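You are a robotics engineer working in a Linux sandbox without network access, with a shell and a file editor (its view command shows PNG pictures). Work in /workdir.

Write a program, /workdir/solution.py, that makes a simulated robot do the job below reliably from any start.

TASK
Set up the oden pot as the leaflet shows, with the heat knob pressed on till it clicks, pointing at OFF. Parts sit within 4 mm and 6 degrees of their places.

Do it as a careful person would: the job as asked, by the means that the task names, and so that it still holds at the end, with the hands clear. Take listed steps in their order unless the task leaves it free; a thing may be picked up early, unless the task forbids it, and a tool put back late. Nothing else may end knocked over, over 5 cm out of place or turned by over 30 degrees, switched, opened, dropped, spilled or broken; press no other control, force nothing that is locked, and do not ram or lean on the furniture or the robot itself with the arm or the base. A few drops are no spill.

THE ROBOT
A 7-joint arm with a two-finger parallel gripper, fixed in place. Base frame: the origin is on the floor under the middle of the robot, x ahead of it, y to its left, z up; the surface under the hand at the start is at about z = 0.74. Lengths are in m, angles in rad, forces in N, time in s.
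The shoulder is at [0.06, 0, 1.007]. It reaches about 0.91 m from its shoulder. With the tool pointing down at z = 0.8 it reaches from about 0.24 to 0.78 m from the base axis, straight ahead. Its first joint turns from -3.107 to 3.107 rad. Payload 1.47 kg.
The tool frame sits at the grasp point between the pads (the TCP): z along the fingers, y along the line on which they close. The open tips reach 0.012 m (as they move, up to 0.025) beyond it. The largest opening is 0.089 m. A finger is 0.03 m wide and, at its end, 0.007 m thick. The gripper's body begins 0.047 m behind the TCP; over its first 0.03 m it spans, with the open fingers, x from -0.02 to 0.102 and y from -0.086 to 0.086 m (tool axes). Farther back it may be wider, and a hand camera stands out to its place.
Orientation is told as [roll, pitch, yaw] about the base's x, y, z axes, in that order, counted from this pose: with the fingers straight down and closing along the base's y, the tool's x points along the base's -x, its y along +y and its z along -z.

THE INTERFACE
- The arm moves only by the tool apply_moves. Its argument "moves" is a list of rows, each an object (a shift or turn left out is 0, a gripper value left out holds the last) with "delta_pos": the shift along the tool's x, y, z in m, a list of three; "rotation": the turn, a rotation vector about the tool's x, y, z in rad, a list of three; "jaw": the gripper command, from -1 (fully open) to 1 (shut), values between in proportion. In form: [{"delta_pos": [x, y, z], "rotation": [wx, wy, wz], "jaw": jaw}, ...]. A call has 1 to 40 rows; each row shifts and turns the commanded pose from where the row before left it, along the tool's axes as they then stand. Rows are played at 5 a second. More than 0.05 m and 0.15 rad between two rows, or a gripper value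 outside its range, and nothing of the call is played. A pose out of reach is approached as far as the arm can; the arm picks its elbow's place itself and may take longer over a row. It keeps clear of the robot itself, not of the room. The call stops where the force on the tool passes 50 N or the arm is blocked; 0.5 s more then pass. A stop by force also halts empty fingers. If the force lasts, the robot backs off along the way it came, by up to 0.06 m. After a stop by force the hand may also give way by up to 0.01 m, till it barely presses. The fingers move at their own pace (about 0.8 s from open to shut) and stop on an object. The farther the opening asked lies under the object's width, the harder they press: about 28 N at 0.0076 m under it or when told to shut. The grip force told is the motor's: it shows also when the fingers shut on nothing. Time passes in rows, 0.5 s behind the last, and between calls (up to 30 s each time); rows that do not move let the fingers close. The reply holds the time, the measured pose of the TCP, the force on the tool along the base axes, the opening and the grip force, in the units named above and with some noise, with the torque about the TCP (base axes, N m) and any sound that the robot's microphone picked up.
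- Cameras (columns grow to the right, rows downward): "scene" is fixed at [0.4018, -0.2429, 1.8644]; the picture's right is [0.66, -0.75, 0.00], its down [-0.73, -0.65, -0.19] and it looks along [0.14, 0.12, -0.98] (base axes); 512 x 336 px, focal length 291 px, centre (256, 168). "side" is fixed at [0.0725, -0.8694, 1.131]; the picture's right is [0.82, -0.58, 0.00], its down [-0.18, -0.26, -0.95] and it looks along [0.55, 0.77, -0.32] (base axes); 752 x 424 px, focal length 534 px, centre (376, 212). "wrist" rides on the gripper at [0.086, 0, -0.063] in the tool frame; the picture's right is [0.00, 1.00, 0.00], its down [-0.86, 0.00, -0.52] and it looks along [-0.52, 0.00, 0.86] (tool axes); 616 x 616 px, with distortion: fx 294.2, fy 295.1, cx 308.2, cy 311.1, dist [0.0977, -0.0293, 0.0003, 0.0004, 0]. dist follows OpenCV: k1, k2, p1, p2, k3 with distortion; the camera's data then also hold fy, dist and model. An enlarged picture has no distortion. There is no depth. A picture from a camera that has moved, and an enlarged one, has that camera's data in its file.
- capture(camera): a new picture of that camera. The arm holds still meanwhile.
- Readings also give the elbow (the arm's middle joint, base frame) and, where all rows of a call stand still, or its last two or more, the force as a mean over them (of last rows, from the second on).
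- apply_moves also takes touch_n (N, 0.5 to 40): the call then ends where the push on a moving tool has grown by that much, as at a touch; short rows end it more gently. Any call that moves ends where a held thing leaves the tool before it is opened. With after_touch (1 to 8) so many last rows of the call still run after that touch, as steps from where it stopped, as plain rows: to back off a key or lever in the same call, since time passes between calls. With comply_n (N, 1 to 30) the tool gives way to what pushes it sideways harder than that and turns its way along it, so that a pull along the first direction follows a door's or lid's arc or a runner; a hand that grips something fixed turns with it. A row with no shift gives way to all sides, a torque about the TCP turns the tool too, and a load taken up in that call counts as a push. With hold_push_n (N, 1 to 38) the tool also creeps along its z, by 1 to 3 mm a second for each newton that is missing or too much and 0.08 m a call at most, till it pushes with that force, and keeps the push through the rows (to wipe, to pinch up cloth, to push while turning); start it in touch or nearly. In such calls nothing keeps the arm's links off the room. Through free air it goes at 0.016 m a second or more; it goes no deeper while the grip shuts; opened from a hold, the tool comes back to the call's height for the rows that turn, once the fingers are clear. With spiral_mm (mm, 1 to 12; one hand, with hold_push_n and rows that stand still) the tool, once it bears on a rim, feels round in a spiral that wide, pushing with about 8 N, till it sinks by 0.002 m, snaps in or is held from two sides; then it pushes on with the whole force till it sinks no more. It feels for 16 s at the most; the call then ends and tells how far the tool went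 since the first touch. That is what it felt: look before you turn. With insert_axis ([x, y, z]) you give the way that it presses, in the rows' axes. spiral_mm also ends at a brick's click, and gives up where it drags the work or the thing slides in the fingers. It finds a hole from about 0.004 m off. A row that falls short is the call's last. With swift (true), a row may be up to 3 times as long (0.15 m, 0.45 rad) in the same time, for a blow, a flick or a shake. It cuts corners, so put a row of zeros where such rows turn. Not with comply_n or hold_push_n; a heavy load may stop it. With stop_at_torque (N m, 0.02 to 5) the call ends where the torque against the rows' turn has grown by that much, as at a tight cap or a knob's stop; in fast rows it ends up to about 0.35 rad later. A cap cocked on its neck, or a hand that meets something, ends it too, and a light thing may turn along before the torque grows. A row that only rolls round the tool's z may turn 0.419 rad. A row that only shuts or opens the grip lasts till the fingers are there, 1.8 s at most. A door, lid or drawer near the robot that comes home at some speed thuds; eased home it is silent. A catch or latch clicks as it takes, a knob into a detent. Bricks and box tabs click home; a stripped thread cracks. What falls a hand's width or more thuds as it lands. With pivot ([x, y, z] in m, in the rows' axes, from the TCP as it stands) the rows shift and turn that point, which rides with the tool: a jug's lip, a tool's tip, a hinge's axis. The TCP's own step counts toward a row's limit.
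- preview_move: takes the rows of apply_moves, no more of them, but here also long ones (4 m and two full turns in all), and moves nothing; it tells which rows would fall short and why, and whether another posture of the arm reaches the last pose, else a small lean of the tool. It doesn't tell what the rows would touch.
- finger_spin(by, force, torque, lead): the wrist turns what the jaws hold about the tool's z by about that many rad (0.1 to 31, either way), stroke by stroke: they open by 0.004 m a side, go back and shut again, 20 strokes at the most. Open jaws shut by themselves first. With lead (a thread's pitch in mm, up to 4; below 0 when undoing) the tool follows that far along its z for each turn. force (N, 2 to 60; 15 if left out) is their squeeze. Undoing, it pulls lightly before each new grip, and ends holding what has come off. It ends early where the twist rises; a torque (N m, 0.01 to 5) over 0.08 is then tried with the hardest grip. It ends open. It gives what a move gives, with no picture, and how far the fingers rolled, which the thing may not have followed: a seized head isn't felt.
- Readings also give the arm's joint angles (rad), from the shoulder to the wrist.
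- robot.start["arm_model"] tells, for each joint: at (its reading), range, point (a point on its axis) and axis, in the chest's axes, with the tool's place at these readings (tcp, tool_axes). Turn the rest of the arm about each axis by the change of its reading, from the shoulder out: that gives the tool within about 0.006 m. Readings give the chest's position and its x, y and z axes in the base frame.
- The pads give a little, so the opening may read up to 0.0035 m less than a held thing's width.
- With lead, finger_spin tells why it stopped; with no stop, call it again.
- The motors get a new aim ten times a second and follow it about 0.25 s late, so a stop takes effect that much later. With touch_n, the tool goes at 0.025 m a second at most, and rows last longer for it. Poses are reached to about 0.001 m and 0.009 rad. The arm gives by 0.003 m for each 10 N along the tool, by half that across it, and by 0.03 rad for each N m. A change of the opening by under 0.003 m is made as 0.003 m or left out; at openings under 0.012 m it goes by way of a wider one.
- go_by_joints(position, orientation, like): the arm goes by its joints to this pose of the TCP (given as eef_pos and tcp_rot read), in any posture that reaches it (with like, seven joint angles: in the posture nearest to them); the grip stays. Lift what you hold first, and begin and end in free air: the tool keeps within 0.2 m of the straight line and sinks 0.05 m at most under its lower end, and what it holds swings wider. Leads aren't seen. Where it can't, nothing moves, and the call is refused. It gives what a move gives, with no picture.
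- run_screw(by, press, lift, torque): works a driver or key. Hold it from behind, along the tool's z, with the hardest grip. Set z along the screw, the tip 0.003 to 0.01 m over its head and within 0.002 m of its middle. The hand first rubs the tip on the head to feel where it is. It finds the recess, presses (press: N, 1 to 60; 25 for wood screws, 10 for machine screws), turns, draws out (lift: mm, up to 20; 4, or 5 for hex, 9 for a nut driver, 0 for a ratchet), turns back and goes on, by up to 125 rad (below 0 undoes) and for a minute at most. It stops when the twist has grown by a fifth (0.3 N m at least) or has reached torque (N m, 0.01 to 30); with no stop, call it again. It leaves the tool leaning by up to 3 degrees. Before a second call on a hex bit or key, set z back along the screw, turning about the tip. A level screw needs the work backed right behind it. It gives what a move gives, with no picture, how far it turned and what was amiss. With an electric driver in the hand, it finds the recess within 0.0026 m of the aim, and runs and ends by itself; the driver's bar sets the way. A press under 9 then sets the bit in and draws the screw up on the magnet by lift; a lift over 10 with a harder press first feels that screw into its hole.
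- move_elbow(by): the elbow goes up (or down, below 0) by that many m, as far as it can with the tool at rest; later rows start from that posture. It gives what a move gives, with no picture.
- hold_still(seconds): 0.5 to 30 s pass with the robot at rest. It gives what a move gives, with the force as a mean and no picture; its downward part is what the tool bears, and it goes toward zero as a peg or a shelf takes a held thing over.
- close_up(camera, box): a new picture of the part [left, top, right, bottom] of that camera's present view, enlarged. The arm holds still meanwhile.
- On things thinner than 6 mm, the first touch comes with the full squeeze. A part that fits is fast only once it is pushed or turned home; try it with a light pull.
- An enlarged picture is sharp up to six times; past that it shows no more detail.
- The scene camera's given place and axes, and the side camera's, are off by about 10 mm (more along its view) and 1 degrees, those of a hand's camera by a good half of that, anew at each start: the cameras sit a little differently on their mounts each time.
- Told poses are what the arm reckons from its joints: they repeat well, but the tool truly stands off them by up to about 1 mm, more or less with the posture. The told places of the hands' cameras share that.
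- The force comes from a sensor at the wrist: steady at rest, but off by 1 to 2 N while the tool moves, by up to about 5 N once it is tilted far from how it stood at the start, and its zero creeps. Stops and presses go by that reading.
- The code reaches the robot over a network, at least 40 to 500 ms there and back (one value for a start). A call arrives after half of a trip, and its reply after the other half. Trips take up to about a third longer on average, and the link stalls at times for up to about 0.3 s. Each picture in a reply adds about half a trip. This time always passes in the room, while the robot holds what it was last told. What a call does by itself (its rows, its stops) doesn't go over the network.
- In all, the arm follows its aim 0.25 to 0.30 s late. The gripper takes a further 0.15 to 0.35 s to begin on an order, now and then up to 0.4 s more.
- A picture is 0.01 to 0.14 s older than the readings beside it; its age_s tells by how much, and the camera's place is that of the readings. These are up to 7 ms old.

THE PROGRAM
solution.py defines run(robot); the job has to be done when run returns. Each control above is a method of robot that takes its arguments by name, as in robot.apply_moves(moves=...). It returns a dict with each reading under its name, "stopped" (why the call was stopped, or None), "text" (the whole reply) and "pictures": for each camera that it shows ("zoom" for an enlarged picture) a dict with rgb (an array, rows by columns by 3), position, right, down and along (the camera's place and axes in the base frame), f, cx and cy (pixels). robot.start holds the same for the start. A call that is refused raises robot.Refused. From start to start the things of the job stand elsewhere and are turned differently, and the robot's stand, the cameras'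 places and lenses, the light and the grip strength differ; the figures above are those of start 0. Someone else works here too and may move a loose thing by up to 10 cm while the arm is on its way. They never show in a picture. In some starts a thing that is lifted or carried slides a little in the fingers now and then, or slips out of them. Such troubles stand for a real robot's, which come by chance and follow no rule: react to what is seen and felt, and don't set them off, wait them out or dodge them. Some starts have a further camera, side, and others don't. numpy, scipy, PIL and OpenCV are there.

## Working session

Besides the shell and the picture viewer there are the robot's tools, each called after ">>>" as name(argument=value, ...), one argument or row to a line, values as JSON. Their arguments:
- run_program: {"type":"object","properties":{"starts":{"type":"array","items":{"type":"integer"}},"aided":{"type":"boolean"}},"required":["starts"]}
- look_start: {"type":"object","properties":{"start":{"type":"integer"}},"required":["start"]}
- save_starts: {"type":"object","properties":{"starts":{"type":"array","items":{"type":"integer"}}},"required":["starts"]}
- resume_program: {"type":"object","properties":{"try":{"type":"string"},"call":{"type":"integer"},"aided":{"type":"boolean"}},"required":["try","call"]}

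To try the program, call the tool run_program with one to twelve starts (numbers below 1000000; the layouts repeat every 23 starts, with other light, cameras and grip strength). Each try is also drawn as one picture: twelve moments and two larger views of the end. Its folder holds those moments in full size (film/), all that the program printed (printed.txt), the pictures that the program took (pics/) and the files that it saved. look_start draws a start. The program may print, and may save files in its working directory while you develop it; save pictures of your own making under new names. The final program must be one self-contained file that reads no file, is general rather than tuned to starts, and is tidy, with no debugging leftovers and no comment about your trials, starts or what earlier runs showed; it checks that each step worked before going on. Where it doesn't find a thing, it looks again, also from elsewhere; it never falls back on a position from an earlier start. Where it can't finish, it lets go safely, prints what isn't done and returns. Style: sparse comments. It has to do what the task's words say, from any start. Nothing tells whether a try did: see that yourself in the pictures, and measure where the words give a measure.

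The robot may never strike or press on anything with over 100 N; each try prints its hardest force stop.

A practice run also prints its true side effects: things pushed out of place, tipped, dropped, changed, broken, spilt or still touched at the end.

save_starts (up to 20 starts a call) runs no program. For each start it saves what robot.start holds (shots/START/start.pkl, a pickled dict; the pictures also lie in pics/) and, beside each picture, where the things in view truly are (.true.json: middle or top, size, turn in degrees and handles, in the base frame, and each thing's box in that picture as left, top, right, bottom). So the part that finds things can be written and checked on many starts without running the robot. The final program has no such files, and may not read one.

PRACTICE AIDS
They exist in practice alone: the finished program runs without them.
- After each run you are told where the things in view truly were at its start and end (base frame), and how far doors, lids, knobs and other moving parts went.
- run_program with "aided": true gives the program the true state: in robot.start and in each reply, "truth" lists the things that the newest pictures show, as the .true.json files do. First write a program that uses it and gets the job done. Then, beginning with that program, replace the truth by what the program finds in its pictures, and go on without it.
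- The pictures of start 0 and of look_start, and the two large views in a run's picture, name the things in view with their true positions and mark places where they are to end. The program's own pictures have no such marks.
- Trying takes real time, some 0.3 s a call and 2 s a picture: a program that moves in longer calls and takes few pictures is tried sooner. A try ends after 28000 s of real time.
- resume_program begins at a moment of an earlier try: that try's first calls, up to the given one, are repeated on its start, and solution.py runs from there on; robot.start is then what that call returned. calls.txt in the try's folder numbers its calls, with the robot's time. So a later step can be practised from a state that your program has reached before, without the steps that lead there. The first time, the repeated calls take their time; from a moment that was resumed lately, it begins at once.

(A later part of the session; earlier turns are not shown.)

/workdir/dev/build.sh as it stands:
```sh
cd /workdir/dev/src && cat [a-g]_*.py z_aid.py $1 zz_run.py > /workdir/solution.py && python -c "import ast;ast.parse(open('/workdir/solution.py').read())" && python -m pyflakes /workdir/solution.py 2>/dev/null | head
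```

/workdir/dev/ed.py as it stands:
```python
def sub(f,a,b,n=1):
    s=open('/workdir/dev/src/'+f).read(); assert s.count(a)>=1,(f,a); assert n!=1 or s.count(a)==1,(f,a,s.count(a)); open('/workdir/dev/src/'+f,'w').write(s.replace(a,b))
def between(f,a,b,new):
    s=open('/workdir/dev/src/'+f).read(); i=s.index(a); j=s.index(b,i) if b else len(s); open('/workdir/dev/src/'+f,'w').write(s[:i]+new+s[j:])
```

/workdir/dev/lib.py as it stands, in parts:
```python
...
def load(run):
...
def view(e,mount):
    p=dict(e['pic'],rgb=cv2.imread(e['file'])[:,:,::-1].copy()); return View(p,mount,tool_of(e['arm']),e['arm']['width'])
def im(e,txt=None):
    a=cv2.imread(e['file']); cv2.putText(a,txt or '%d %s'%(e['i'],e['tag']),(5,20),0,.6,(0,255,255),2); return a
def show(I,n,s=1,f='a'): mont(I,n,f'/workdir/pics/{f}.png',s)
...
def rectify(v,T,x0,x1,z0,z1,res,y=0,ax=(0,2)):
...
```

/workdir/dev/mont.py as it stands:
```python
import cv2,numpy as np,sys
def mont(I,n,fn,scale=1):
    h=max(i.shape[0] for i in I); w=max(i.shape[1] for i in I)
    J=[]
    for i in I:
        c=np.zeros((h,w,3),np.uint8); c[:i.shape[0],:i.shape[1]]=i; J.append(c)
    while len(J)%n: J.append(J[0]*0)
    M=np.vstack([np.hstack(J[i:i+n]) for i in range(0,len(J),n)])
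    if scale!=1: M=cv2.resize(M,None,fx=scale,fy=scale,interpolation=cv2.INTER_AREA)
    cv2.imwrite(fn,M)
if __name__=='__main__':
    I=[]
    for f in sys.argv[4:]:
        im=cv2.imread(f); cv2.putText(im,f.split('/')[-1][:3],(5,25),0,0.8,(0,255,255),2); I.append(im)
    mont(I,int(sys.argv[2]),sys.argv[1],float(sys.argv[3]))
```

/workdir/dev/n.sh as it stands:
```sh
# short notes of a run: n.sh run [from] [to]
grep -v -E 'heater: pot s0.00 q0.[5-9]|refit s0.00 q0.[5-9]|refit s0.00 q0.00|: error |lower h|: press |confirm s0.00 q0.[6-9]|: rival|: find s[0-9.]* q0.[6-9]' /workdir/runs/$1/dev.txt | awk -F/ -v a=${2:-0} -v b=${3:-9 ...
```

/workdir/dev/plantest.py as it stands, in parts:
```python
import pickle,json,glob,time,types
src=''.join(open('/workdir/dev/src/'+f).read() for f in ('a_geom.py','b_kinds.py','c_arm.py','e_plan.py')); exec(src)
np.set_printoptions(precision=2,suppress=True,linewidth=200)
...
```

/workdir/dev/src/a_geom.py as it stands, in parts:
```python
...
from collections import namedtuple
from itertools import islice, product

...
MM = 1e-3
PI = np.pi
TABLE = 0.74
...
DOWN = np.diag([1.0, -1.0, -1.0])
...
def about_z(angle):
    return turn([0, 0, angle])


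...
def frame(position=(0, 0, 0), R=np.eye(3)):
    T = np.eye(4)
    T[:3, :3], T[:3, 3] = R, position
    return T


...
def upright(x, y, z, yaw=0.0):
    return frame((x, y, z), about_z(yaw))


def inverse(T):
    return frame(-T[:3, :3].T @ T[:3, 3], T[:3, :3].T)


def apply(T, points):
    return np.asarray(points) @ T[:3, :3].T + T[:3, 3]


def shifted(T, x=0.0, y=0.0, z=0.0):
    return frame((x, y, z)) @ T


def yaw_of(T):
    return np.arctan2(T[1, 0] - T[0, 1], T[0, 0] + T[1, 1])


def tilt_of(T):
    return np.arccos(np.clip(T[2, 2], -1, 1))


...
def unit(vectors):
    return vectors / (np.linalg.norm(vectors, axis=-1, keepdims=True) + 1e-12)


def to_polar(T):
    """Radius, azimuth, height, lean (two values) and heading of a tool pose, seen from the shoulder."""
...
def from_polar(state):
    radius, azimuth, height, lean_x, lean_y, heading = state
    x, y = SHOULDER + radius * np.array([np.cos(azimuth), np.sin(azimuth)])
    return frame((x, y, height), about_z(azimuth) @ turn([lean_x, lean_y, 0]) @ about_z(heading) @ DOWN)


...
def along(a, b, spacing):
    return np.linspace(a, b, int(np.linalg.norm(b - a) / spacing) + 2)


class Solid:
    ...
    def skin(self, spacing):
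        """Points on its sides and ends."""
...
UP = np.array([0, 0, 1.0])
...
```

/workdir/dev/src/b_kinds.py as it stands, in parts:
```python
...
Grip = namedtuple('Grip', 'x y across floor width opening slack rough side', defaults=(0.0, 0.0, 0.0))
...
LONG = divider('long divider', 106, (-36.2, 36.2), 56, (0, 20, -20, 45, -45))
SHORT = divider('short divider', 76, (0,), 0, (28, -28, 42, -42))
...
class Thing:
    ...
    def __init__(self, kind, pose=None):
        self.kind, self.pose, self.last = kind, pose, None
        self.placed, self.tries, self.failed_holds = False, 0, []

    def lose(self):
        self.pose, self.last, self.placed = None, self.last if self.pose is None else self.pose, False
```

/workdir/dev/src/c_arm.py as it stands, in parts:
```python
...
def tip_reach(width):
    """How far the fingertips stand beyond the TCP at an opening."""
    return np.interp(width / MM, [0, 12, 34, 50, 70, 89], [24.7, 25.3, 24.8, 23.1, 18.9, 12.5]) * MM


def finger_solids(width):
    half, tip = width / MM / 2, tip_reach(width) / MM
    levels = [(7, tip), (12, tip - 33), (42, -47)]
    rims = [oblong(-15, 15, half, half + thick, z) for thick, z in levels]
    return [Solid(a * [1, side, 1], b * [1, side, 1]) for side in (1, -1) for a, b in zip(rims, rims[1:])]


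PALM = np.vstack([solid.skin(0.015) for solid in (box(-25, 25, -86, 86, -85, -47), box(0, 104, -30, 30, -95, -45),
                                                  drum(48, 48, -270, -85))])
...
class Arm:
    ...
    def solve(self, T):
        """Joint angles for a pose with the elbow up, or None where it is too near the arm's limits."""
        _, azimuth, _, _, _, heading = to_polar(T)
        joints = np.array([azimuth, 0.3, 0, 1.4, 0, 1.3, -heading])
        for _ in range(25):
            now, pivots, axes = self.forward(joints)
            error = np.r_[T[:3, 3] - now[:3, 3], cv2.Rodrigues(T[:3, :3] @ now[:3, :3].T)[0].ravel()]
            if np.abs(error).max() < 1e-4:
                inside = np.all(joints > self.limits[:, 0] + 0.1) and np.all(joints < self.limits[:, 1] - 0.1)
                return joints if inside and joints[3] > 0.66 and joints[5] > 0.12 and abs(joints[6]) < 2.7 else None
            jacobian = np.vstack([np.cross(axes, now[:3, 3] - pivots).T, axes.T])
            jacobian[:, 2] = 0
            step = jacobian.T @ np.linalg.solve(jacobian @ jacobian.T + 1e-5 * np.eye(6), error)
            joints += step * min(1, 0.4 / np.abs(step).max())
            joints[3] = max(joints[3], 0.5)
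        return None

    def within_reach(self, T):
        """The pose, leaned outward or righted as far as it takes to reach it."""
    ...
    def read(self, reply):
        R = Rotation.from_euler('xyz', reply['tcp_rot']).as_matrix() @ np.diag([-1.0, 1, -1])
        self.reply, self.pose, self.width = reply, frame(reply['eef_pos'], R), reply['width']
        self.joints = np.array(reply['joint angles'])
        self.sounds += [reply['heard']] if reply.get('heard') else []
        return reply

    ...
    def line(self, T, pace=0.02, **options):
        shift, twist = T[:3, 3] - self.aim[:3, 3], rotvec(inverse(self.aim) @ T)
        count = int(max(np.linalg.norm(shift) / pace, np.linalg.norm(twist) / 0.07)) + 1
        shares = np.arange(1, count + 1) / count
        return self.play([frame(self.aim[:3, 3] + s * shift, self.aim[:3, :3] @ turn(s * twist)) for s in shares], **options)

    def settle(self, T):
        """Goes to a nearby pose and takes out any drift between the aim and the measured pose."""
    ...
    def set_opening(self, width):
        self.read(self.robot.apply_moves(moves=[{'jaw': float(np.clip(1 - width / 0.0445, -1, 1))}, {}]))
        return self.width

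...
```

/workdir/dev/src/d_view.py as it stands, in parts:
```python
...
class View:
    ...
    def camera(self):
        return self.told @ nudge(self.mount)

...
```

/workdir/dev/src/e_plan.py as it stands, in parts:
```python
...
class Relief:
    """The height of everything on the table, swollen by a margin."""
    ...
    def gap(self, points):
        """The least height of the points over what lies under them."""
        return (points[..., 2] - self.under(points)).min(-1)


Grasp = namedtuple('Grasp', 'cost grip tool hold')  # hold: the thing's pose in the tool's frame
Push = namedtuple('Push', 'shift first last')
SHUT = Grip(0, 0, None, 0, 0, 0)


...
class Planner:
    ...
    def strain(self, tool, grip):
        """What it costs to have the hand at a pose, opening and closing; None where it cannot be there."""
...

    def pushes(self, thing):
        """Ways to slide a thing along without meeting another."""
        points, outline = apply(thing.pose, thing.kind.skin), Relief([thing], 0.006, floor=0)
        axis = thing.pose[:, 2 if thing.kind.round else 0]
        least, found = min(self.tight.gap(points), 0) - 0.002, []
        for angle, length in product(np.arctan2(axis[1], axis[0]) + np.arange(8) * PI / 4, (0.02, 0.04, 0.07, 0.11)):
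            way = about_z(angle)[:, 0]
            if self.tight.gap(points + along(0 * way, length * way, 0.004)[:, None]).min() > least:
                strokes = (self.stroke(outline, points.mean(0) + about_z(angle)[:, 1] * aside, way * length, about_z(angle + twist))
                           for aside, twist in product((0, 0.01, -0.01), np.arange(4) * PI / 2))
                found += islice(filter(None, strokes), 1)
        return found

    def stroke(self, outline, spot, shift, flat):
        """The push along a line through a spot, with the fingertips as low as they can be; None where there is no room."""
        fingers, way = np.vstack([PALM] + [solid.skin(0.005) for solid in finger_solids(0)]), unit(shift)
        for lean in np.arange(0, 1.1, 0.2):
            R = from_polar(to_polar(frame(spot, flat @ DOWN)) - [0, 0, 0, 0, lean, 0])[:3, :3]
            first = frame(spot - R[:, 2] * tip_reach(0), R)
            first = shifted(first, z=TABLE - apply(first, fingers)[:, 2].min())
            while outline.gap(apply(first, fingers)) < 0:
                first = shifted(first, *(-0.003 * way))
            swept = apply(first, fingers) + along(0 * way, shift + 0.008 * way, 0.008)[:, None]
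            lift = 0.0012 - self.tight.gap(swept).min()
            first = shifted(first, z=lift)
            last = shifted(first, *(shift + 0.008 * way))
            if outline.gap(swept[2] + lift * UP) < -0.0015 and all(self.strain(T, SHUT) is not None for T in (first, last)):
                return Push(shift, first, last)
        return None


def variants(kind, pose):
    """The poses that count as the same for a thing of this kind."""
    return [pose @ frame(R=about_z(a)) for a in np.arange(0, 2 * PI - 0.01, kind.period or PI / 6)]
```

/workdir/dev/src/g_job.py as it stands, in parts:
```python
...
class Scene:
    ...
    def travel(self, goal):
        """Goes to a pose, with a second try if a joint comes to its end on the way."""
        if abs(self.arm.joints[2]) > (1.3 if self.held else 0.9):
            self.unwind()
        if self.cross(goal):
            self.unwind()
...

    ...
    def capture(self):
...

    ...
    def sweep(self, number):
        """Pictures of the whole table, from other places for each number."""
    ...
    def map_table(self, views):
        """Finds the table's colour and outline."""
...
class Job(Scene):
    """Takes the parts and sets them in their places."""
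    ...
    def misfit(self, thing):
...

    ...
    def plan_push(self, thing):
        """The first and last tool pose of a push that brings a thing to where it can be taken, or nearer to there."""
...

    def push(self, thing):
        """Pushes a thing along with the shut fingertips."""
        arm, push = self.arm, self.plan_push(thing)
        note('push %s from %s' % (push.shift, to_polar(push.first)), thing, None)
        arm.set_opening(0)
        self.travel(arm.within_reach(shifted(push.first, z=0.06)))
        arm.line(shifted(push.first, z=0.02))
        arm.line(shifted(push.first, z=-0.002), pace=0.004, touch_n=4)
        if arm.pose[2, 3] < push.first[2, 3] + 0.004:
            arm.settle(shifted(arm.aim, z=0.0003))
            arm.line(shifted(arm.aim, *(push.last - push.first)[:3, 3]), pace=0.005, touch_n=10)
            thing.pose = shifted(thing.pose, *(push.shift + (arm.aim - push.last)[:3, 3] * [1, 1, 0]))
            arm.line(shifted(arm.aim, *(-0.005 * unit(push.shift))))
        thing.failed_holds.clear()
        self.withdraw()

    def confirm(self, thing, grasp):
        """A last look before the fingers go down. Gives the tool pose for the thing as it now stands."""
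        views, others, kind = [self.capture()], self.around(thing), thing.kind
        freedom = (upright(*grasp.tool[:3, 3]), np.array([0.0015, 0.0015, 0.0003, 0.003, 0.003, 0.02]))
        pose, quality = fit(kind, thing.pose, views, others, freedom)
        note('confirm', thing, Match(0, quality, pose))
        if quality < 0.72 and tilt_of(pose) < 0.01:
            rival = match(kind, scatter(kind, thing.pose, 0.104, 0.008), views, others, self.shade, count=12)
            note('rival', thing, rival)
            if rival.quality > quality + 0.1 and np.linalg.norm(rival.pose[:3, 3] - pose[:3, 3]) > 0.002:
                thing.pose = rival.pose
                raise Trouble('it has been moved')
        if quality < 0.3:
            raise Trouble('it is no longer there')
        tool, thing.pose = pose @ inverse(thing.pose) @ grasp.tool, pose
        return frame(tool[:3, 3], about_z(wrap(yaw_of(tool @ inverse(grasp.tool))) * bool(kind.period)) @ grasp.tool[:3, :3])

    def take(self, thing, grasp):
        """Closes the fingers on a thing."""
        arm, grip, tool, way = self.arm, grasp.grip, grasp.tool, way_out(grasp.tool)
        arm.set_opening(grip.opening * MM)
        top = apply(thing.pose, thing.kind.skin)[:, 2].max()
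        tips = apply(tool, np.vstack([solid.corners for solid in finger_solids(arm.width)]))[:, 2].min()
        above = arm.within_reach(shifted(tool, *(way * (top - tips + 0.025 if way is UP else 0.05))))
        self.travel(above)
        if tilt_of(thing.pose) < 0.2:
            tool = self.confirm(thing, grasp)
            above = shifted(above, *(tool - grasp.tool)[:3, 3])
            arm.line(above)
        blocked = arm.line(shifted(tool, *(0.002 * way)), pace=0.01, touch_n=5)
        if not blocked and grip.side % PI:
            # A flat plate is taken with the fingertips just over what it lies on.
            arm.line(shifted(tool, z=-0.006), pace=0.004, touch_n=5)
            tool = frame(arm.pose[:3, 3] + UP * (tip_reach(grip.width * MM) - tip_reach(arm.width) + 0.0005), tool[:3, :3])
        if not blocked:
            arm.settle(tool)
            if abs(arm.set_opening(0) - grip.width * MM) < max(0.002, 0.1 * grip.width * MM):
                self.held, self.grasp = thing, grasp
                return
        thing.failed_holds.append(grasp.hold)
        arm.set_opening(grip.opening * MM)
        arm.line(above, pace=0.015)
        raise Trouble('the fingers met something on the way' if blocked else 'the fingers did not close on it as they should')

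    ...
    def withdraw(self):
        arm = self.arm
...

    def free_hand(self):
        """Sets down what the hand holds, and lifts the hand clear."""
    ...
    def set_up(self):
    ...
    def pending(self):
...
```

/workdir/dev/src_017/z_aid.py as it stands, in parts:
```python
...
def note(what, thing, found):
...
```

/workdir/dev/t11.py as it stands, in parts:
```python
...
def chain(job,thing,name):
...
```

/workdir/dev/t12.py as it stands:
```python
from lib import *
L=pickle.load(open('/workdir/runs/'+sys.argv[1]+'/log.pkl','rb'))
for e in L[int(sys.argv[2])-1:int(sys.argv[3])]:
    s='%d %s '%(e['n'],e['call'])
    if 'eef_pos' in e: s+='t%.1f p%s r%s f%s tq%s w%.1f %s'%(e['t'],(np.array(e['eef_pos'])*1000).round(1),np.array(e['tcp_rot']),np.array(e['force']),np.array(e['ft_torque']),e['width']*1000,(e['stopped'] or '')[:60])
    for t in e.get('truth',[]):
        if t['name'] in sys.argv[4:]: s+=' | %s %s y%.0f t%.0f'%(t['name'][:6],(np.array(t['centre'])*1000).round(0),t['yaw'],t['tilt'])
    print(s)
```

```bash
cd /workdir/dev; cp -r src src_020; cat > /tmp/e.py <<'EOF'
import sys; sys.path.insert(0,'/workdir/dev')
from ed import *
sub('c_arm.py',"return joints if inside and joints[3] > 0.66 and","return joints if inside and 0.66 < joints[3] < 2.7 and")
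sub('e_plan.py',"Push = namedtuple('Push', 'shift first last')","Push = namedtuple('Push', 'shift first last drag')")
between('e_plan.py',"    def pushes(self, thing):","def variants(",'''    def pushes(self, thing):
        """Ways to slide a thing along without meeting another."""
        points, outline = apply(thing.pose, thing.kind.skin), Relief([thing], 0.006, floor=0)
        axis = thing.pose[:, 2 if thing.kind.round else 0]
        least, found = min(self.tight.gap(points), 0) - 0.002, []
        plate = thing.kind in (LONG, SHORT) and abs(thing.pose[2, 1]) > 0.8
        for angle, length in product(np.arctan2(axis[1], axis[0]) + np.arange(8) * PI / 4, (0.02, 0.04, 0.07, 0.11)):
            way, aside = about_z(angle).T[:2]
            if self.tight.gap(points + along(0 * way, length * way, 0.004)[:, None]).min() > least:
                starts = [(points.mean(0) + offset * aside, length * way, about_z(angle + twist))
                          for offset, twist in product((0, 0.01, -0.01), np.arange(4) * PI / 2)]
                ways = chain((self.drag(*start) for start in starts if plate), (self.shove(thing, outline, *start) for start in starts))
                found += islice((push for push in ways if push and not any(same_push(push, old) for old in thing.failed_pushes)), 1)
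        return found

    def drag(self, spot, shift, flat):
        """The fingertips bear on a plate and draw it along."""
        first = self.arm.within_reach(frame(spot + UP * (tip_reach(0) + 0.0015), flat @ DOWN))
        if first[2, 2] < -0.999 and all(self.strain(shifted(first, *step), SHUT) is not None for step in along(0 * shift, shift, 0.02)):
            return Push(shift, first, shifted(first, *shift), True)
        return None

    def shove(self, thing, outline, spot, shift, flat):
        """The fingertips push from behind, as low as they can, along a line through a spot."""
        way = unit(shift)
        for lean in np.arange(0, 1.1, 0.2):
            R = from_polar(to_polar(frame(spot, flat @ DOWN)) - [0, 0, 0, 0, lean, 0])[:3, :3]
            first = frame(spot - R[:, 2] * tip_reach(0), R)
            first = shifted(first, z=TABLE - apply(first, SHUT_HAND)[:, 2].min())
            while outline.gap(apply(first, SHUT_HAND)) < 0:
                first = shifted(first, *(-0.003 * way))
            steps = along(0 * way, shift + 0.016 * way, 0.004)
            first = shifted(first, z=0.0012 - self.tight.gap(apply(first, SHUT_HAND) + steps[:, None]).min())
            for step in steps[:5]:
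                if thing.meets(apply(first, SHUT_HAND) + step):
                    last = shifted(first, *(step + shift))
                    if all(self.strain(T, SHUT) is not None for T in (first, last)):
                        return Push(shift, first, last, False)
                    break
        return None


def same_push(a, b):
    return a.drag == b.drag and unit(a.shift) @ unit(b.shift) > 0.9 and np.linalg.norm((a.first - b.first)[:3, 3]) < 0.02


''')
sub('e_plan.py',"SHUT = Grip(0, 0, None, 0, 0, 0)","SHUT = Grip(0, 0, None, 0, 0, 0)\nSHUT_HAND = np.vstack([PALM] + [solid.skin(0.005) for solid in finger_solids(0)])")
sub('a_geom.py',"from itertools import islice, product","from itertools import chain, islice, product")
sub('b_kinds.py',"self.placed, self.tries, self.failed_holds = False, 0, []","self.placed, self.tries, self.failed_holds, self.failed_pushes = False, 0, [], []")
sub('b_kinds.py',"    def lose(self):","""    def meets(self, points):
        local = apply(inverse(self.pose), points)
        return any((local @ solid.planes[:, :3].T + solid.planes[:, 3] < 0.001).all(1).any() for solid in self.kind.solids)

    def lose(self):""")
between('g_job.py',"    def push(self, thing):","    def confirm(",'''    def push(self, thing):
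        """Slides a thing along with the shut fingertips."""
        arm, push = self.arm, self.plan_push(thing)
        note('push %s from %s %s' % (push.shift, to_polar(push.first), push.drag), thing, None)
        thing.failed_pushes.append(push)
        arm.set_opening(0)
        self.travel(arm.within_reach(shifted(push.first, z=0.06)))
        arm.line(shifted(push.first, z=0.02))
        arm.line(shifted(push.first, z=-0.004), pace=0.004, touch_n=4)
        if arm.pose[2, 3] < push.first[2, 3] + (0.012 if push.drag else 0.004):
            arm.settle(shifted(arm.aim, z=0.0003))
            arm.line(shifted(arm.aim, *(push.last - push.first)[:3, 3]), pace=0.005, **{'hold_push_n': 4} if push.drag else {'touch_n': 10})
            arm.aim = frame(arm.pose[:3, 3], arm.aim[:3, :3])
            thing.pose = shifted(thing.pose, *(push.shift + (arm.aim - push.last)[:3, 3] * [1, 1, 0]))
            arm.line(shifted(arm.aim, *0.005 * (UP if push.drag else -unit(push.shift))))
        thing.failed_holds.clear()
        self.withdraw()

''')
sub('g_job.py',"""        self.travel(above)
        if tilt_of(thing.pose) < 0.2:
            tool = self.confirm""","""        try:
            self.travel(above)
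        except Trouble:
            thing.failed_holds.append(grasp.hold)
            raise
        if tilt_of(thing.pose) < 0.2:
            tool = self.confirm""")
s=open('/workdir/dev/src/b_kinds.py').read()+''
for f in ('b_kinds.py','e_plan.py','g_job.py'):
    p='/workdir/dev/src/'+f; s=open(p).read().replace('failed_pushes','past_pushes'); open(p,'w').write(s)
EOF
python /tmp/e.py; cat lib.py | head -40; ls /workdir/shots | head -30; python - <<'EOF'
import pickle
L=pickle.load(open('/workdir/runs/020_start17/log.pkl','rb'))
print([k for k in L[477]]); print([k for k in L[479]])
EOF
head -5 /workdir/runs/020_start17/calls.txt; sed -n 476,482p /workdir/runs/020_start17/calls.txt | cut -c1-150
```

```text
import pickle,glob,os,sys,types,json,time
import cv2,numpy as np
sys.path.insert(0,'/workdir/dev')
from mont import mont
SRC=[f for f in sorted(os.listdir('/workdir/dev/src')) if f[0] in 'abcdefg' and f.endswith('.py')]+['z_aid.py']
for f in SRC: exec(compile(open('/workdir/dev/src/'+f).read(),f,'exec'))
def load(run):
    d='/workdir/runs/'+run; L=pickle.load(open(d+'/log.pkl','rb'))
    F=sorted([f for f in glob.glob(d+'/pics/*.png') if not os.path.basename(f).startswith('000')],key=lambda f:int(os.path.basename(f).split('_')[0]))
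    P=[e for e in L if 'pic' in e]; F=F[-len(P):]; assert len(P)==len(F),(len(P),len(F))
    last=None
    for i,(e,f) in enumerate(zip(P,F)):
        e['file']=f; e['i']=i
        if e['call']=='capture': last=e
        elif 'truth' in last: e['truth']=last['truth']
        if 'hold' in last: e['hold']=last['hold']
    return P
def tool_of(a): return frame(a['eef_pos'],Rotation.from_euler('xyz',a['tcp_rot']).as_matrix()@np.diag([-1.,1,-1]))
def view(e,mount):
    p=dict(e['pic'],rgb=cv2.imread(e['file'])[:,:,::-1].copy()); return View(p,mount,tool_of(e['arm']),e['arm']['width'])
def im(e,txt=None):
    a=cv2.imread(e['file']); cv2.putText(a,txt or '%d %s'%(e['i'],e['tag']),(5,20),0,.6,(0,255,255),2); return a
def show(I,n,s=1,f='a'): mont(I,n,f'/workdir/pics/{f}.png',s)
KINDS=[HEATER,STAND,KNOB,PAN,LONG,SHORT,BASKET,PIERCED,PLAIN,WARMER,MUSTARD]
def resting(pose,z=1e-5,tilt=1e-5): return pose,np.array([.02,.02,z,tilt,tilt,.3])
def draw(v,kind,pose,others=(),img=None,col=(0,255,0)):
    img=v.rgb[:,:,::-1].copy() if img is None else img
    for u in v.project(apply(pose,v.shown(kind,pose,others)[:,:3])): cv2.circle(img,(int(u[0]*16),int(u[1]*16)),18,col,-1,cv2.LINE_AA,4)
    return img
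def rectify(v,T,x0,x1,z0,z1,res,y=0,ax=(0,2)):
    a,b=np.meshgrid(np.arange(x0,x1,res)+res/2,np.arange(z1,z0,-res)-res/2); X=np.full(a.shape+(3,),float(y)); X[...,ax[0]]=a; X[...,ax[1]]=b
    u=v.project(apply(T,X*MM)).astype(np.float32); im=cv2.remap(v.rgb,u[...,0],u[...,1],cv2.INTER_LINEAR)[:,:,::-1].copy()
    k=10 if res<.6 else 50
    for x in range(int(np.ceil(x0/k))*k,int(x1),k):
        cv2.line(im,(int((x-x0)/res),0),(int((x-x0)/res),6),(0,255,255),1); cv2.putText(im,str(x),(int((x-x0)/res)-8,16),0,.33,(0,255,255),1)
    for z in range(int(np.ceil(z0/k))*k,int(z1),k):
        cv2.line(im,(0,int((z1-z)/res)),(6,int((z1-z)/res)),(0,255,255),1); cv2.putText(im,str(z),(8,int((z1-z)/res)+4),0,.33,(0,255,255),1)
    return im
0
1
10
11
12
13
14
15
16
17
18
19
2
20
21
22
3
4
5
6
7
8
9
['stopped', 'taken', 'truth', 'n', 'call', 'tag', 'cam', 'pic', 'arm', 'world', 'mount', 'shade']
['stopped', 't', 'eef_pos', 'tcp_rot', 'force', 'mean force', 'ft_torque', 'width', 'finger_force', 'joint angles', 'elbow', "joints allow a turn about the tool's z of", 'chest position', 'chest axes', 'truth', 'n', 'call', 'tag']
1 3.8 s go_by_joints
2 4.3 s capture
3 7.7 s apply_moves
4 8.9 s apply_moves
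5 10.2 s apply_moves
476 1028.6 s apply_moves
477 1029.9 s apply_moves
478 1030.4 s capture
479 1031.2 s close_up
480 1043.2 s apply_moves
481 1049.8 s apply_moves
482 1051.1 s apply_moves
```

```bash
cd /workdir/dev; cat > src/x_resume.py <<'EOF'

def _run(robot):
    import glob, os
    s = robot.start
    for f in sorted(glob.glob('/workdir/runs/*/log.pkl')):
        if not any(k in f for k in open('/workdir/dev/resume.txt').read().split()): continue
        L = pickle.load(open(f, 'rb')); hit = [i for i, e in enumerate(L) if 'eef_pos' in e and abs(e['t'] - s['t']) < .3 and np.allclose(e['eef_pos'], s['eef_pos'], atol=5e-4)]
        if hit: break
    e = [e for e in L[hit[0]:] if 'world' in e][0]
    if 'arm_model' not in s:
        s0 = pickle.load(open('/workdir/shots/%d/start.pkl' % (int(f.split('start')[1].split('/')[0]) % 23), 'rb')); print('model from shots')
        robot.start = dict(s, arm_model=s0['arm_model'])
    job = Job(robot); job.mount[:] = e['mount']; job.shade = e['shade']
    for t, (n, p) in zip(job.things, e['world']): t.pose = p
    for t in job.parts:
        t.placed = bool(t.pose is not None and np.linalg.norm(job.misfit(t)[:3, 3]) < .004)
        if not t.placed: break
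    def survey():
        job.map_table(job.sweep(0))
    job.survey = survey
    stop = job.pending()[0]; pend = job.pending
    job.pending = lambda: [] if stop.placed else pend()
    try: job.set_up()
    except (Trouble, Stuck, robot.Refused) as reason:
        job.free_hand(); print(f'not done ({reason})')
    job.capture()
EOF
echo "020_start17 020_start19 020_start16" > resume.txt; sh build.sh x_resume.py; sed -n 308,313p /workdir/runs/020_start19/calls.txt; cd ..; sh dev/n.sh 020_start16 270 312
```

```text
308 541.0 s apply_moves
309 542.0 s apply_moves
310 542.9 s apply_moves
311 543.1 s capture
312 543.5 s close_up
313 562.5 s apply_moves
274/68 long divider: measure free s2.45 q0.65 moved [10.2 3.6 0. ] err [-0.4 2. 0.5] y0.5 t90/90
274/68 long divider: fetch [45. 0. 1.57 27.7 56. 68. 0. 2. 1.57] [0.58 0.45 0.76 0. 0. 1.57] -> [ 0.32 -0.03 0.86 0. -0. 1.16]
289/69 long divider: lowered h -1.0
306/75 long divider: measure free s2.43 q0.61 moved [-0.4 0.4 0.9] err [0. 2.3 0.5] y-0.3 t90/90
306/75 long divider: final [45. 0. 1.57 30. 3. 18. 0. 0. 0. ] [ 0.3 0.01 0.84 -0.69 -1.41 1.12] -> [ 0.45 -0.16 0.82 0. 0. 0.51]
310/75 oden heater: unwind [ 2.09 -0.54 -1.57 1.29 -0.56 1.82 0.37]
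312/75 long divider: TROUBLE the arm fell short
```

>>> resume_program(
  try="020_start17",
  call=477,
  aided=true,
)

```text
start 17: the program ran to its end; ended at 1875 s after 424 calls; force stops 0; side effects: oden short0 was dropped, not set down; oden pan was dropped, not set down; oden long was dropped, not set down; picture: runs/021_start17/film.png
truly, at the start (base frame, m): oden heater middle [0.539, 0.024, 0.781], turned -170.0 degrees; inner pan middle [0.407, 0.355, 0.775], turned 79.0 degrees; long divider middle [0.725, 0.29, 0.778], turned -75.0 degrees; short divider middle [0.656, 0.271, 0.778], turned -75.0 degrees; short divider middle [0.691, 0.28, 0.778], turned -75.0 degrees; tofu basket middle [0.678, -0.506, 0.768], turned -157.0 degrees; pierced lid middle [0.341, -0.259, 0.758], turned 96.0 degrees; plain lid middle [0.656, -0.281, 0.758], turned 9.0 degrees; sake warmer middle [0.709, -0.141, 0.802], turned -81.0 degrees; mustard pot middle [0.509, -0.429, 0.767], turned 141.0 degrees; heat knob middle [0.327, -0.384, 0.75], turned 75.0 degrees; divider stand middle [0.689, 0.28, 0.752], turned -75.0 degrees
truly, at the end (base frame, m): oden heater middle [0.539, 0.024, 0.781], turned -170.0 degrees; inner pan middle [0.57, 0.029, 0.799], turned 10.0 degrees; long divider middle [0.569, 0.03, 0.796], turned -170.0 degrees; short divider middle [0.534, 0.024, 0.796], turned 100.0 degrees; short divider middle [0.594, 0.268, 0.741], turned -76.0 degrees; tofu basket middle [0.678, -0.506, 0.768], turned -157.0 degrees; pierced lid middle [0.341, -0.259, 0.758], turned 96.0 degrees; plain lid middle [0.656, -0.281, 0.758], turned 9.0 degrees; sake warmer middle [0.709, -0.141, 0.802], turned -81.0 degrees; mustard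 pot middle [0.509, -0.429, 0.767], turned 141.0 degrees; heat knob middle [0.414, 0.047, 0.821], turned -170.0 degrees; divider stand middle [0.689, 0.28, 0.752], turned -75.0 degrees
real 562 cpu 102 calls 424 MB 314; 53/14 short divider: TROUBLE the fingers met something on th; 73/20 short divider: TROUBLE the fingers met something on th; 93/26 short divider: TROUBLE the fingers met something on th; 114/32 short divider: TROUBLE the fingers met something on t; 134/38 short divider: TROUBLE the fingers met something on t; 153/44 short divider: TROUBLE the fingers met something on t; 173/50 short divider: TROUBLE the fingers met something on t; 215/62 short divider: TROUBLE the fingers met something on t
```

```bash
cd /workdir; sh dev/n.sh 021_start17 0 140 200; sh dev/n.sh 021_start17 140 500 120 | grep -v "measure\|TROUBLE\|fetch"; cd dev;  python t12.py 021_start17 20 56 "short divider" | grep -v "capture\|close_up" | cut -c1-240
```

```text
25/8 short divider: measure free s2.58 q0.64 moved [-0.2 0.3 0. ] err [-1. -0.5 0.5] y0.2 t90/90
25/8 short divider: push [-0.02 -0.01 0. ] from [ 0.61 0.41 0.77 0. 0. -0.14] True
47/14 short divider: measure free s2.72 q0.68 moved [ 2.3 -0.1 -0. ] err [-0.8 -0.1 0.5] y0.1 t90/90
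47/14 short divider: fetch [ 0. 0. 1.57 27.7 56. 68. 0. 2. 1.57] [ 0.59 0.41 0.76 -0. -0. 1.41] -> [0.43 0.19 0.86 0. 0. 0.77]
53/14 short divider: TROUBLE the fingers met something on the way
67/20 short divider: measure free s2.67 q0.63 moved [ 0. -0. 0.] err [-0.7 -0.1 0.5] y0.1 t90/90
67/20 short divider: fetch [20. 0. 1.57 27.7 56. 68. 0. 2. 1.57] [ 0.59 0.44 0.76 0. -0. 1.37] -> [0.44 0.22 0.86 0. 0. 0.74]
73/20 short divider: TROUBLE the fingers met something on the way
87/26 short divider: measure free s2.80 q0.66 moved [ 0.1 -0. -0. ] err [-0.7 -0.1 0.5] y0.1 t90/90
87/26 short divider: fetch [-20. 0. 1.57 27.7 56. 68. 0. 2. 1.57] [ 0.59 0.38 0.76 0. -0. 1.44] -> [0.42 0.16 0.86 0. 0. 0.8 ]
93/26 short divider: TROUBLE the fingers met something on the way
107/32 short divider: measure free s2.85 q0.67 moved [-0.1 0.1 0. ] err [-0.7 -0. 0.5] y0.1 t90/90
107/32 short divider: fetch [45. 0. 1.57 27.7 56. 68. 0. 2. 1.57] [ 0.6 0.48 0.76 -0. -0. 1.33] -> [0.46 0.26 0.86 0. 0. 0.7 ]
114/32 short divider: TROUBLE the fingers met something on the way
128/38 short divider: measure free s2.77 q0.67 moved [ 0.1 -0. -0. ] err [-0.6 -0. 0.5] y0.1 t90/90
128/38 short divider: fetch [-45. 0. 1.57 27.7 56. 68. 0. 2. 1.57] [ 0.58 0.33 0.76 0. -0. 1.48] -> [0.4 0.11 0.86 0. 0. 0.85]
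134/38 short divider: TROUBLE the fingers met something on the way
not done (the short divider would not go into its place)
186/56 short divider: push [-0. 0.02 0. ] from [0.59 0.41 0.77 0. 0. 1.41] True
322/94 oden heater: unwind [ 1.06 0.23 -1. 1.31 0.19 1.7 -0.13]
371/110 short divider: push [-0. 0.02 0. ] from [0.58 0.44 0.77 0. 0. 1.37] True
22 apply_moves t1072.5 p[601.5 230.1 826.8] r[ 0.    0.   -1.23] f[0.4 0.6 0. ] tq[-0.11  0.07  0.01] w88.8  | short  [534.  24. 796.] y100 t0 | short  [617. 240. 741.] y-75 t90
23 apply_moves t1073.8 p[601.4 230.1 826.9] r[ 0.    0.   -1.23] f[ 0.8  0.4 -0.2] tq[-0.08  0.13  0.01] w88.8  | short  [534.  24. 796.] y100 t0 | short  [617. 240. 741.] y-75 t90
26 apply_moves t1084.6 p[601.4 230.1 826.8] r[ 0.    0.   -1.23] f[ 0.6  0.2 -0.1] tq[-0.06  0.1   0.01] w0.0  | short  [534.  24. 796.] y100 t0 | short  [617. 240. 741.] y-75 t90
27 apply_moves t1088.5 p[615.8 239.2 827.5] r[-0.    0.   -2.88] f[0.8 0.5 0. ] tq[-0.09  0.12  0.02] w0.0  | short  [534.  24. 796.] y100 t0 | short  [617. 240. 741.] y-75 t90
28 apply_moves t1089.8 p[615.7 239.2 827.5] r[-0.    0.   -2.88] f[ 0.5  0.4 -0.2] tq[-0.07  0.09  0.01] w0.0  | short  [534.  24. 796.] y100 t0 | short  [617. 240. 741.] y-75 t90
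29 apply_moves t1091.2 p[616.1 239.4 788. ] r[ 0.    0.   -2.88] f[ 0.7  0.2 -0.1] tq[-0.05  0.11  0.  ] w0.0  | short  [534.  24. 796.] y100 t0 | short  [617. 240. 741.] y-75 t90
30 apply_moves t1093.8 p[615.4 239.4 767.1] r[-0.    0.   -2.88] f[0.8 0.5 0.7] tq[-0.06  0.08  0.02] w0.0 stopped in row 7: the force on the tool changed by as much a | short  [534.  24. 796.] y100 t0 | short  [617. 240. 741.] y-75 t90
31 apply_moves t1095.2 p[615.3 239.2 767.1] r[-0.    0.   -2.88] f[0.5 0.5 0.1] tq[-0.09  0.09  0.02] w0.0  | short  [534.  24. 796.] y100 t0 | short  [617. 240. 741.] y-75 t90
32 apply_moves t1097.2 p[598.1 234.5 767.5] r[-0.    0.01 -2.88] f[2.1 0.7 3.6] tq[-0.07  0.09  0.02] w0.0  | short  [534.  24. 796.] y100 t0 | short  [602. 235. 741.] y-76 t90
33 apply_moves t1098.4 p[596.6 233.5 769.4] r[-0.    0.   -2.88] f[ 0.8  0.3 -0.1] tq[-0.05  0.13  0.01] w0.0  | short  [534.  24. 796.] y100 t0 | short  [601. 235. 741.] y-76 t90
34 apply_moves t1099.7 p[596.6 233.6 776.6] r[-0.    0.   -2.88] f[0.7 0.4 0.1] tq[-0.07  0.12  0.01] w0.0  | short  [534.  24. 796.] y100 t0 | short  [601. 235. 741.] y-76 t90
35 apply_moves t1103.7 p[578.4 234.1 824.6] r[-0.    0.    2.05] f[ 0.9  0.5 -0.1] tq[-0.1   0.14  0.01] w0.0  | short  [534.  24. 796.] y100 t0 | short  [601. 235. 741.] y-76 t90
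36 apply_moves t1104.9 p[578.4 234.1 824.4] r[0.   0.   2.05] f[0.5 0.3 0. ] tq[-0.08  0.09  0.01] w0.0  | short  [534.  24. 796.] y100 t0 | short  [601. 235. 741.] y-76 t90
37 apply_moves t1106.1 p[579.8 233.7 826.6] r[0.   0.   2.05] f[0.7 0.3 0. ] tq[-0.06  0.1   0.01] w0.0  | short  [534.  24. 796.] y100 t0 | short  [601. 235. 741.] y-76 t90
40 apply_moves t1111.8 p[507.9 196.9 824.6] r[ 0.    0.3  -2.73] f[ 0.3  0.4 -0.2] tq[-0.07  0.02  0.02] w0.0  | short  [534.  24. 796.] y100 t0 | short  [601. 235. 741.] y-76 t90
41 apply_moves t1113.1 p[508.1 197.1 824.6] r[ 0.    0.3  -2.73] f[ 0.5  0.1 -0.5] tq[-0.02  0.02  0.03] w0.0  | short  [534.  24. 796.] y100 t0 | short  [601. 235. 741.] y-76 t90
44 apply_moves t1118.8 p[583.4 225.3 826.6] r[ 0.   -0.   -1.23] f[ 0.4  0.2 -0.2] tq[-0.04  0.07  0.02] w0.0  | short  [534.  24. 796.] y100 t0 | short  [601. 235. 741.] y-76 t90
45 apply_moves t1120.1 p[583.2 225.1 826.9] r[ 0.   -0.   -1.23] f[ 0.4  0.1 -0.2] tq[-0.04  0.06  0.02] w0.0  | short  [534.  24. 796.] y100 t0 | short  [601. 235. 741.] y-76 t90
48 apply_moves t1127.1 p[583.2 225.1 826.9] r[ 0.   -0.   -1.23] f[ 0.2  0.  -0.2] tq[-0.02  0.03  0.01] w67.7  | short  [534.  24. 796.] y100 t0 | short  [601. 235. 741.] y-76 t90
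49 apply_moves t1129.1 p[600.5 234.6 787. ] r[ 0.   -0.   -1.33] f[ 0.7  0.4 -0.3] tq[-0.09  0.11  0.01] w67.7  | short  [534.  24. 796.] y100 t0 | short  [601. 235. 741.] y-76 t90
50 apply_moves t1130.4 p[600.3 234.5 786.9] r[ 0.   -0.   -1.33] f[0.4 0.4 0. ] tq[-0.07  0.06  0.02] w67.7  | short  [534.  24. 796.] y100 t0 | short  [601. 235. 741.] y-76 t90
51 apply_moves t1132.4 p[600.8 234.3 775.2] r[ 0.01 -0.   -1.33] f[0.5 0.6 0.3] tq[-0.1   0.06  0.02] w67.7 stopped in row 3: the force on the tool changed by as much a | short  [534.  24. 796.] y100 t0 | short  [601. 235. 741.] y-76 t90
52 apply_moves t1133.8 p[600.8 234.3 775.3] r[ 0.   -0.   -1.33] f[0.6 0.2 0.5] tq[-0.07  0.06  0.01] w67.7  | short  [534.  24. 796.] y100 t0 | short  [601. 235. 741.] y-76 t90
53 apply_moves t1135.0 p[599.4 234.9 786.9] r[ 0.   -0.   -1.33] f[ 0.3  0.3 -0.3] tq[-0.06  0.05  0.02] w67.7  | short  [534.  24. 796.] y100 t0 | short  [601. 235. 741.] y-76 t90
54 apply_moves t1136.3 p[599.7 235.  787. ] r[ 0.   -0.   -1.33] f[ 0.2  0.3 -0.1] tq[-0.06  0.04  0.01] w67.7  | short  [534.  24. 796.] y100 t0 | short  [601. 235. 741.] y-76 t90
55 apply_moves t1142.6 p[581.6 235.6 827.8] r[-0.   -0.    2.06] f[ 0.6  0.5 -0.1] tq[-0.08  0.1   0.01] w67.7  | short  [534.  24. 796.] y100 t0 | short  [601. 235. 741.] y-76 t90
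56 apply_moves t1143.8 p[581.6 235.6 827.7] r[-0.   -0.    2.06] f[0.7 0.6 0. ] tq[-0.11  0.1   0.02] w67.7  | short  [534.  24. 796.] y100 t0 | short  [601. 235. 741.] y-76 t90
```

```bash
cd /workdir/dev;  python t12.py 021_start17 50 420 "short divider" | grep "stopped" | cut -c1-130,190-260; python - <<'EOF'
from lib import *
P=load('021_start17')
e=[e for e in P if e['n']>=44 and 'world' in e][0]
for n,p in e['world']: print(n, None if p is None else (p[:3,3]*1000).round(1), None if p is None else round(np.degrees(yaw_of(p)),1))
print([ (t['name'],t['centre'],t['size'],t['yaw']) for t in e['truth'] if 'stand' in t['name']])
os.path.exists('/workdir/pics/a.png') and os.remove('/workdir/pics/a.png')
show([im(e) for e in P if 58<=e['n']<=66][:4],2,0.9)
EOF
```

```text
51 apply_moves t1132.4 p[600.8 234.3 775.2] r[ 0.01 -0.   -1.33] f[0.5 0.6 0.3] tq[-0.1   0.06  0.02] w67.7 stopped in row 3: the 796.] y100 t0 | short  [601. 235. 741.] y-76 t90
71 apply_moves t1171.0 p[596.4 254.3 775.1] r[ 0.01 -0.   -1.32] f[0.5 0.3 0.4] tq[-0.06  0.04  0.01] w67.7 stopped in row 3: the 796.] y100 t0 | short  [601. 235. 741.] y-76 t90
91 apply_moves t1209.7 p[606.2 216.1 775. ] r[ 0.01 -0.01 -1.33] f[0.2 0.3 0. ] tq[-0.06  0.03  0.02] w67.7 stopped in row 3: the 796.] y100 t0 | short  [601. 235. 741.] y-76 t90
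112 apply_moves t1249.8 p[589.7 278.9 774.9] r[ 0.01 -0.   -1.32] f[-0.3  0.2  1.3] tq[-0.04  0.02  0.02] w67.7 stopped in row 3: 24. 796.] y100 t0 | short  [601. 235. 741.] y-76 t90
132 apply_moves t1288.5 p[612.4 191.6 775.1] r[ 0.   -0.01 -1.33] f[0.6 0.5 1. ] tq[-0.08  0.02  0.02] w67.7 stopped in row 3: the 796.] y100 t0 | short  [601. 235. 741.] y-76 t90
151 apply_moves t1331.2 p[595.9 254.5 775.2] r[-0.01  0.01  1.81] f[0.4 0.4 0.5] tq[-0.05  0.01  0.02] w67.7 stopped in row 3: the 796.] y100 t0 | short  [601. 235. 741.] y-76 t90
171 apply_moves t1370.4 p[589.8 278.8 775.2] r[-0.01 -0.    1.82] f[-0.4  0.5  1.6] tq[-0.06  0.    0.03] w67.7 stopped in row 3: 24. 796.] y100 t0 | short  [601. 235. 741.] y-76 t90
191 apply_moves t1413.2 p[600.6 235.  767.3] r[ 0.    0.   -1.32] f[ 0.3 -0.1  0.9] tq[-0.01  0.04  0.02] w0.0 stopped in row 7: t4. 796.] y100 t0 | short  [601. 235. 741.] y-76 t90
213 apply_moves t1457.4 p[596.5 252.6 775. ] r[ 0.01 -0.   -1.32] f[ 0.1 -0.2  1.4] tq[-0.03  0.06  0.02] w68.0 stopped in row 3: 24. 796.] y100 t0 | short  [597. 253. 741.] y-76 t90
234 apply_moves t1497.2 p[592.4 272.5 774.8] r[ 0.01  0.   -1.33] f[ 0.5 -0.1  1. ] tq[0.02 0.04 0.03] w68.0 stopped in row 3: the 796.] y100 t0 | short  [597. 253. 741.] y-76 t90
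253 apply_moves t1534.8 p[602.3 233.5 774.9] r[ 0.01 -0.   -1.32] f[ 0.3 -0.3  1.2] tq[-0.01  0.03  0.02] w68.0 stopped in row 3: 24. 796.] y100 t0 | short  [597. 253. 741.] y-76 t90
273 apply_moves t1578.3 p[596.8 252.5 775.1] r[-0.   -0.    1.81] f[0.6 0.2 0.9] tq[-0.03  0.06  0.04] w68.0 stopped in row 3: the 796.] y100 t0 | short  [597. 253. 741.] y-76 t90
292 apply_moves t1612.6 p[585.9 296.9 775.2] r[ 0.    0.   -1.32] f[-0.2  0.   1.5] tq[-0.02  0.02  0.03] w68.0 stopped in row 3: 24. 796.] y100 t0 | short  [597. 253. 741.] y-76 t90
311 apply_moves t1650.0 p[608.3 209.  775.1] r[ 0.   -0.   -1.32] f[ 0.  -0.7  2.1] tq[ 0.   -0.02  0.  ] w68.0 stopped in row 3: 24. 796.] y100 t0 | short  [597. 253. 741.] y-76 t90
335 apply_moves t1700.6 p[592.9 272.6 775.2] r[-0.01  0.    1.82] f[-0.3  0.3  1.8] tq[-0.04 -0.02  0.04] w68.0 stopped in row 3: 24. 796.] y100 t0 | short  [597. 253. 741.] y-76 t90
355 apply_moves t1740.6 p[586.8 296.4 775.2] r[-0.    0.01  1.81] f[0.6 0.6 1.2] tq[-0.08  0.02  0.04] w68.0 stopped in row 3: the 796.] y100 t0 | short  [597. 253. 741.] y-76 t90
376 apply_moves t1787.2 p[586.5 250.5 767.4] r[-0.    0.   -1.32] f[0.5 0.2 1.1] tq[-0.04  0.07  0.02] w0.0 stopped in row 7: the 796.] y100 t0 | short  [598. 253. 741.] y-76 t90
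398 apply_moves t1829.0 p[593.3 267.8 775.7] r[-0.   -0.   -1.32] f[0.4 0.1 0.8] tq[-0.03  0.08  0.02] w68.0 stopped in row 3: the 796.] y100 t0 | short  [594. 268. 741.] y-76 t90
419 apply_moves t1868.7 p[589.7 287.5 775.3] r[ 0.    0.   -1.32] f[0.7 0.1 1.1] tq[0.   0.03 0.03] w68.0 stopped in row 3: the fo6.] y100 t0 | short  [594. 268. 741.] y-76 t90
oden heater [538.7  24.7 740. ] -169.5
leaflet [837.5 -91.3 740. ] -4.9
divider stand [695.1 281.5 740. ] -74.7
heat knob [413.5  47.1 811. ] -169.7
inner pan [569.   29.2 764. ] 10.2
long divider [568.   29.9 767.5] 10.0
short divider [533.3  24.1 767.5] 100.1
short divider [625.1 241.8 741.5] 105.2
tofu basket [ 677.1 -506.5  740. ] 22.7
pierced lid [ 340.5 -259.5  740. ] 95.6
plain lid [ 655.7 -282.   740. ] -171.2
sake warmer [ 708.2 -141.6  740. ] 8.7
mustard pot [ 508.7 -430.2  740. ] 18.9
[('divider stand', [0.689, 0.28, 0.752], [0.13, 0.1, 0.024], -75.0)]
```

View /workdir/pics/a.png

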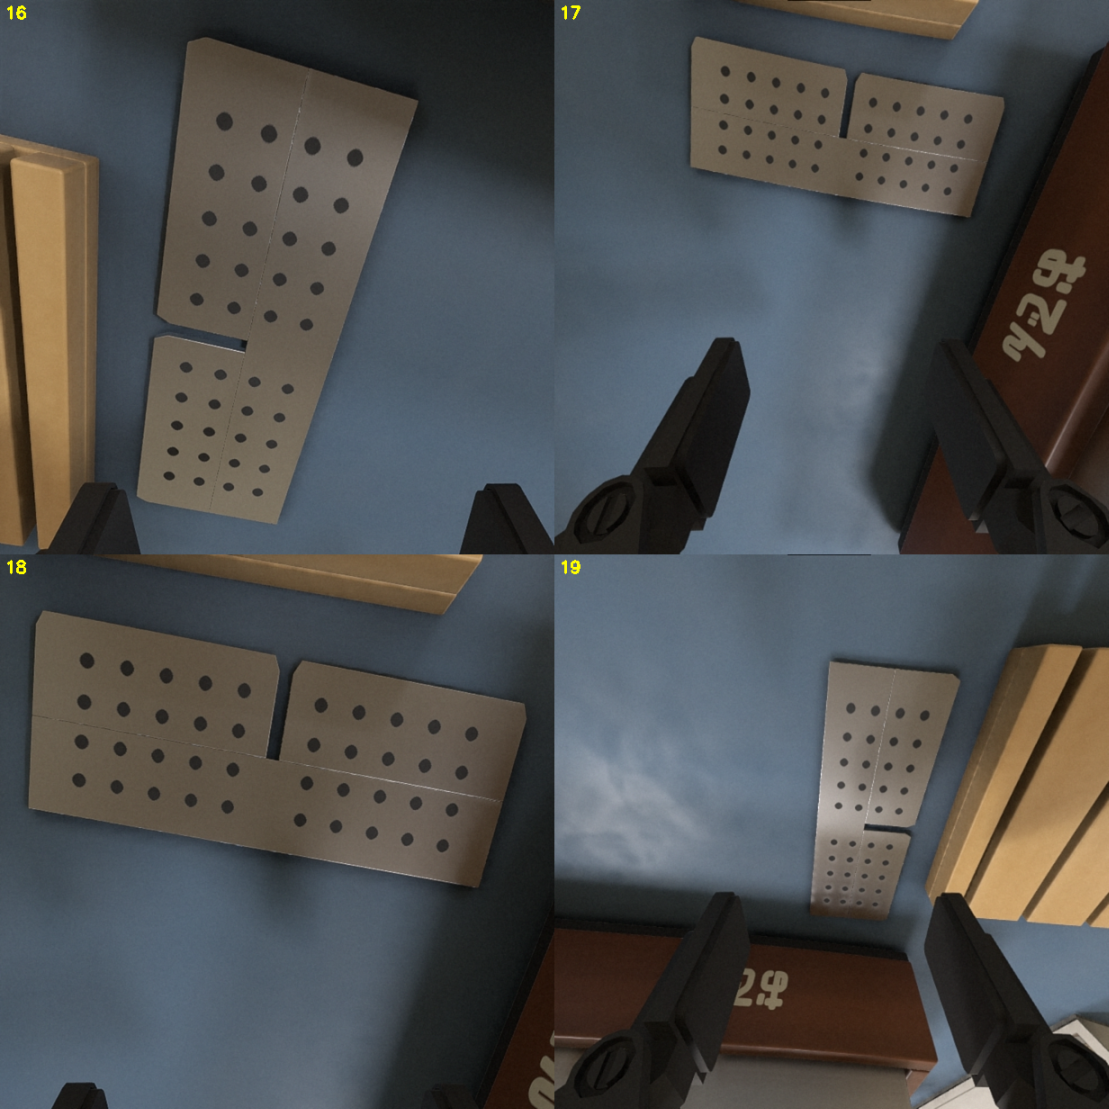

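```bash
cd /workdir/dev;  python - <<'EOF'
from lib import *
P=load('021_start17')
S=upright(.689,.280,TABLE,np.radians(-75))
I=[]
for e in P[:3]+[P[19],P[12],P[9]]:
    m=[x for x in P if 'mount' in x][-1]['mount']
    v=view(e,m); print(e['i'],apply(inverse(S),v.camera()[:3,3])/MM)
    I.append(rectify(v,S,-80,80,-70,70,.33,y=24,ax=(0,1)))
os.remove('/workdir/pics/a.png'); show(I,3,1)
EOF
```

```text
0 [ -76.97 -163.38  519.5 ]
1 [ 300.69 -167.31  519.91]
2 [ 585.83 -411.71  519.9 ]
19 [ -53.21 -122.83  137.37]
12 [  22.39 -137.43  156.22]
9 [ 92.32 -99.37 137.35]
```

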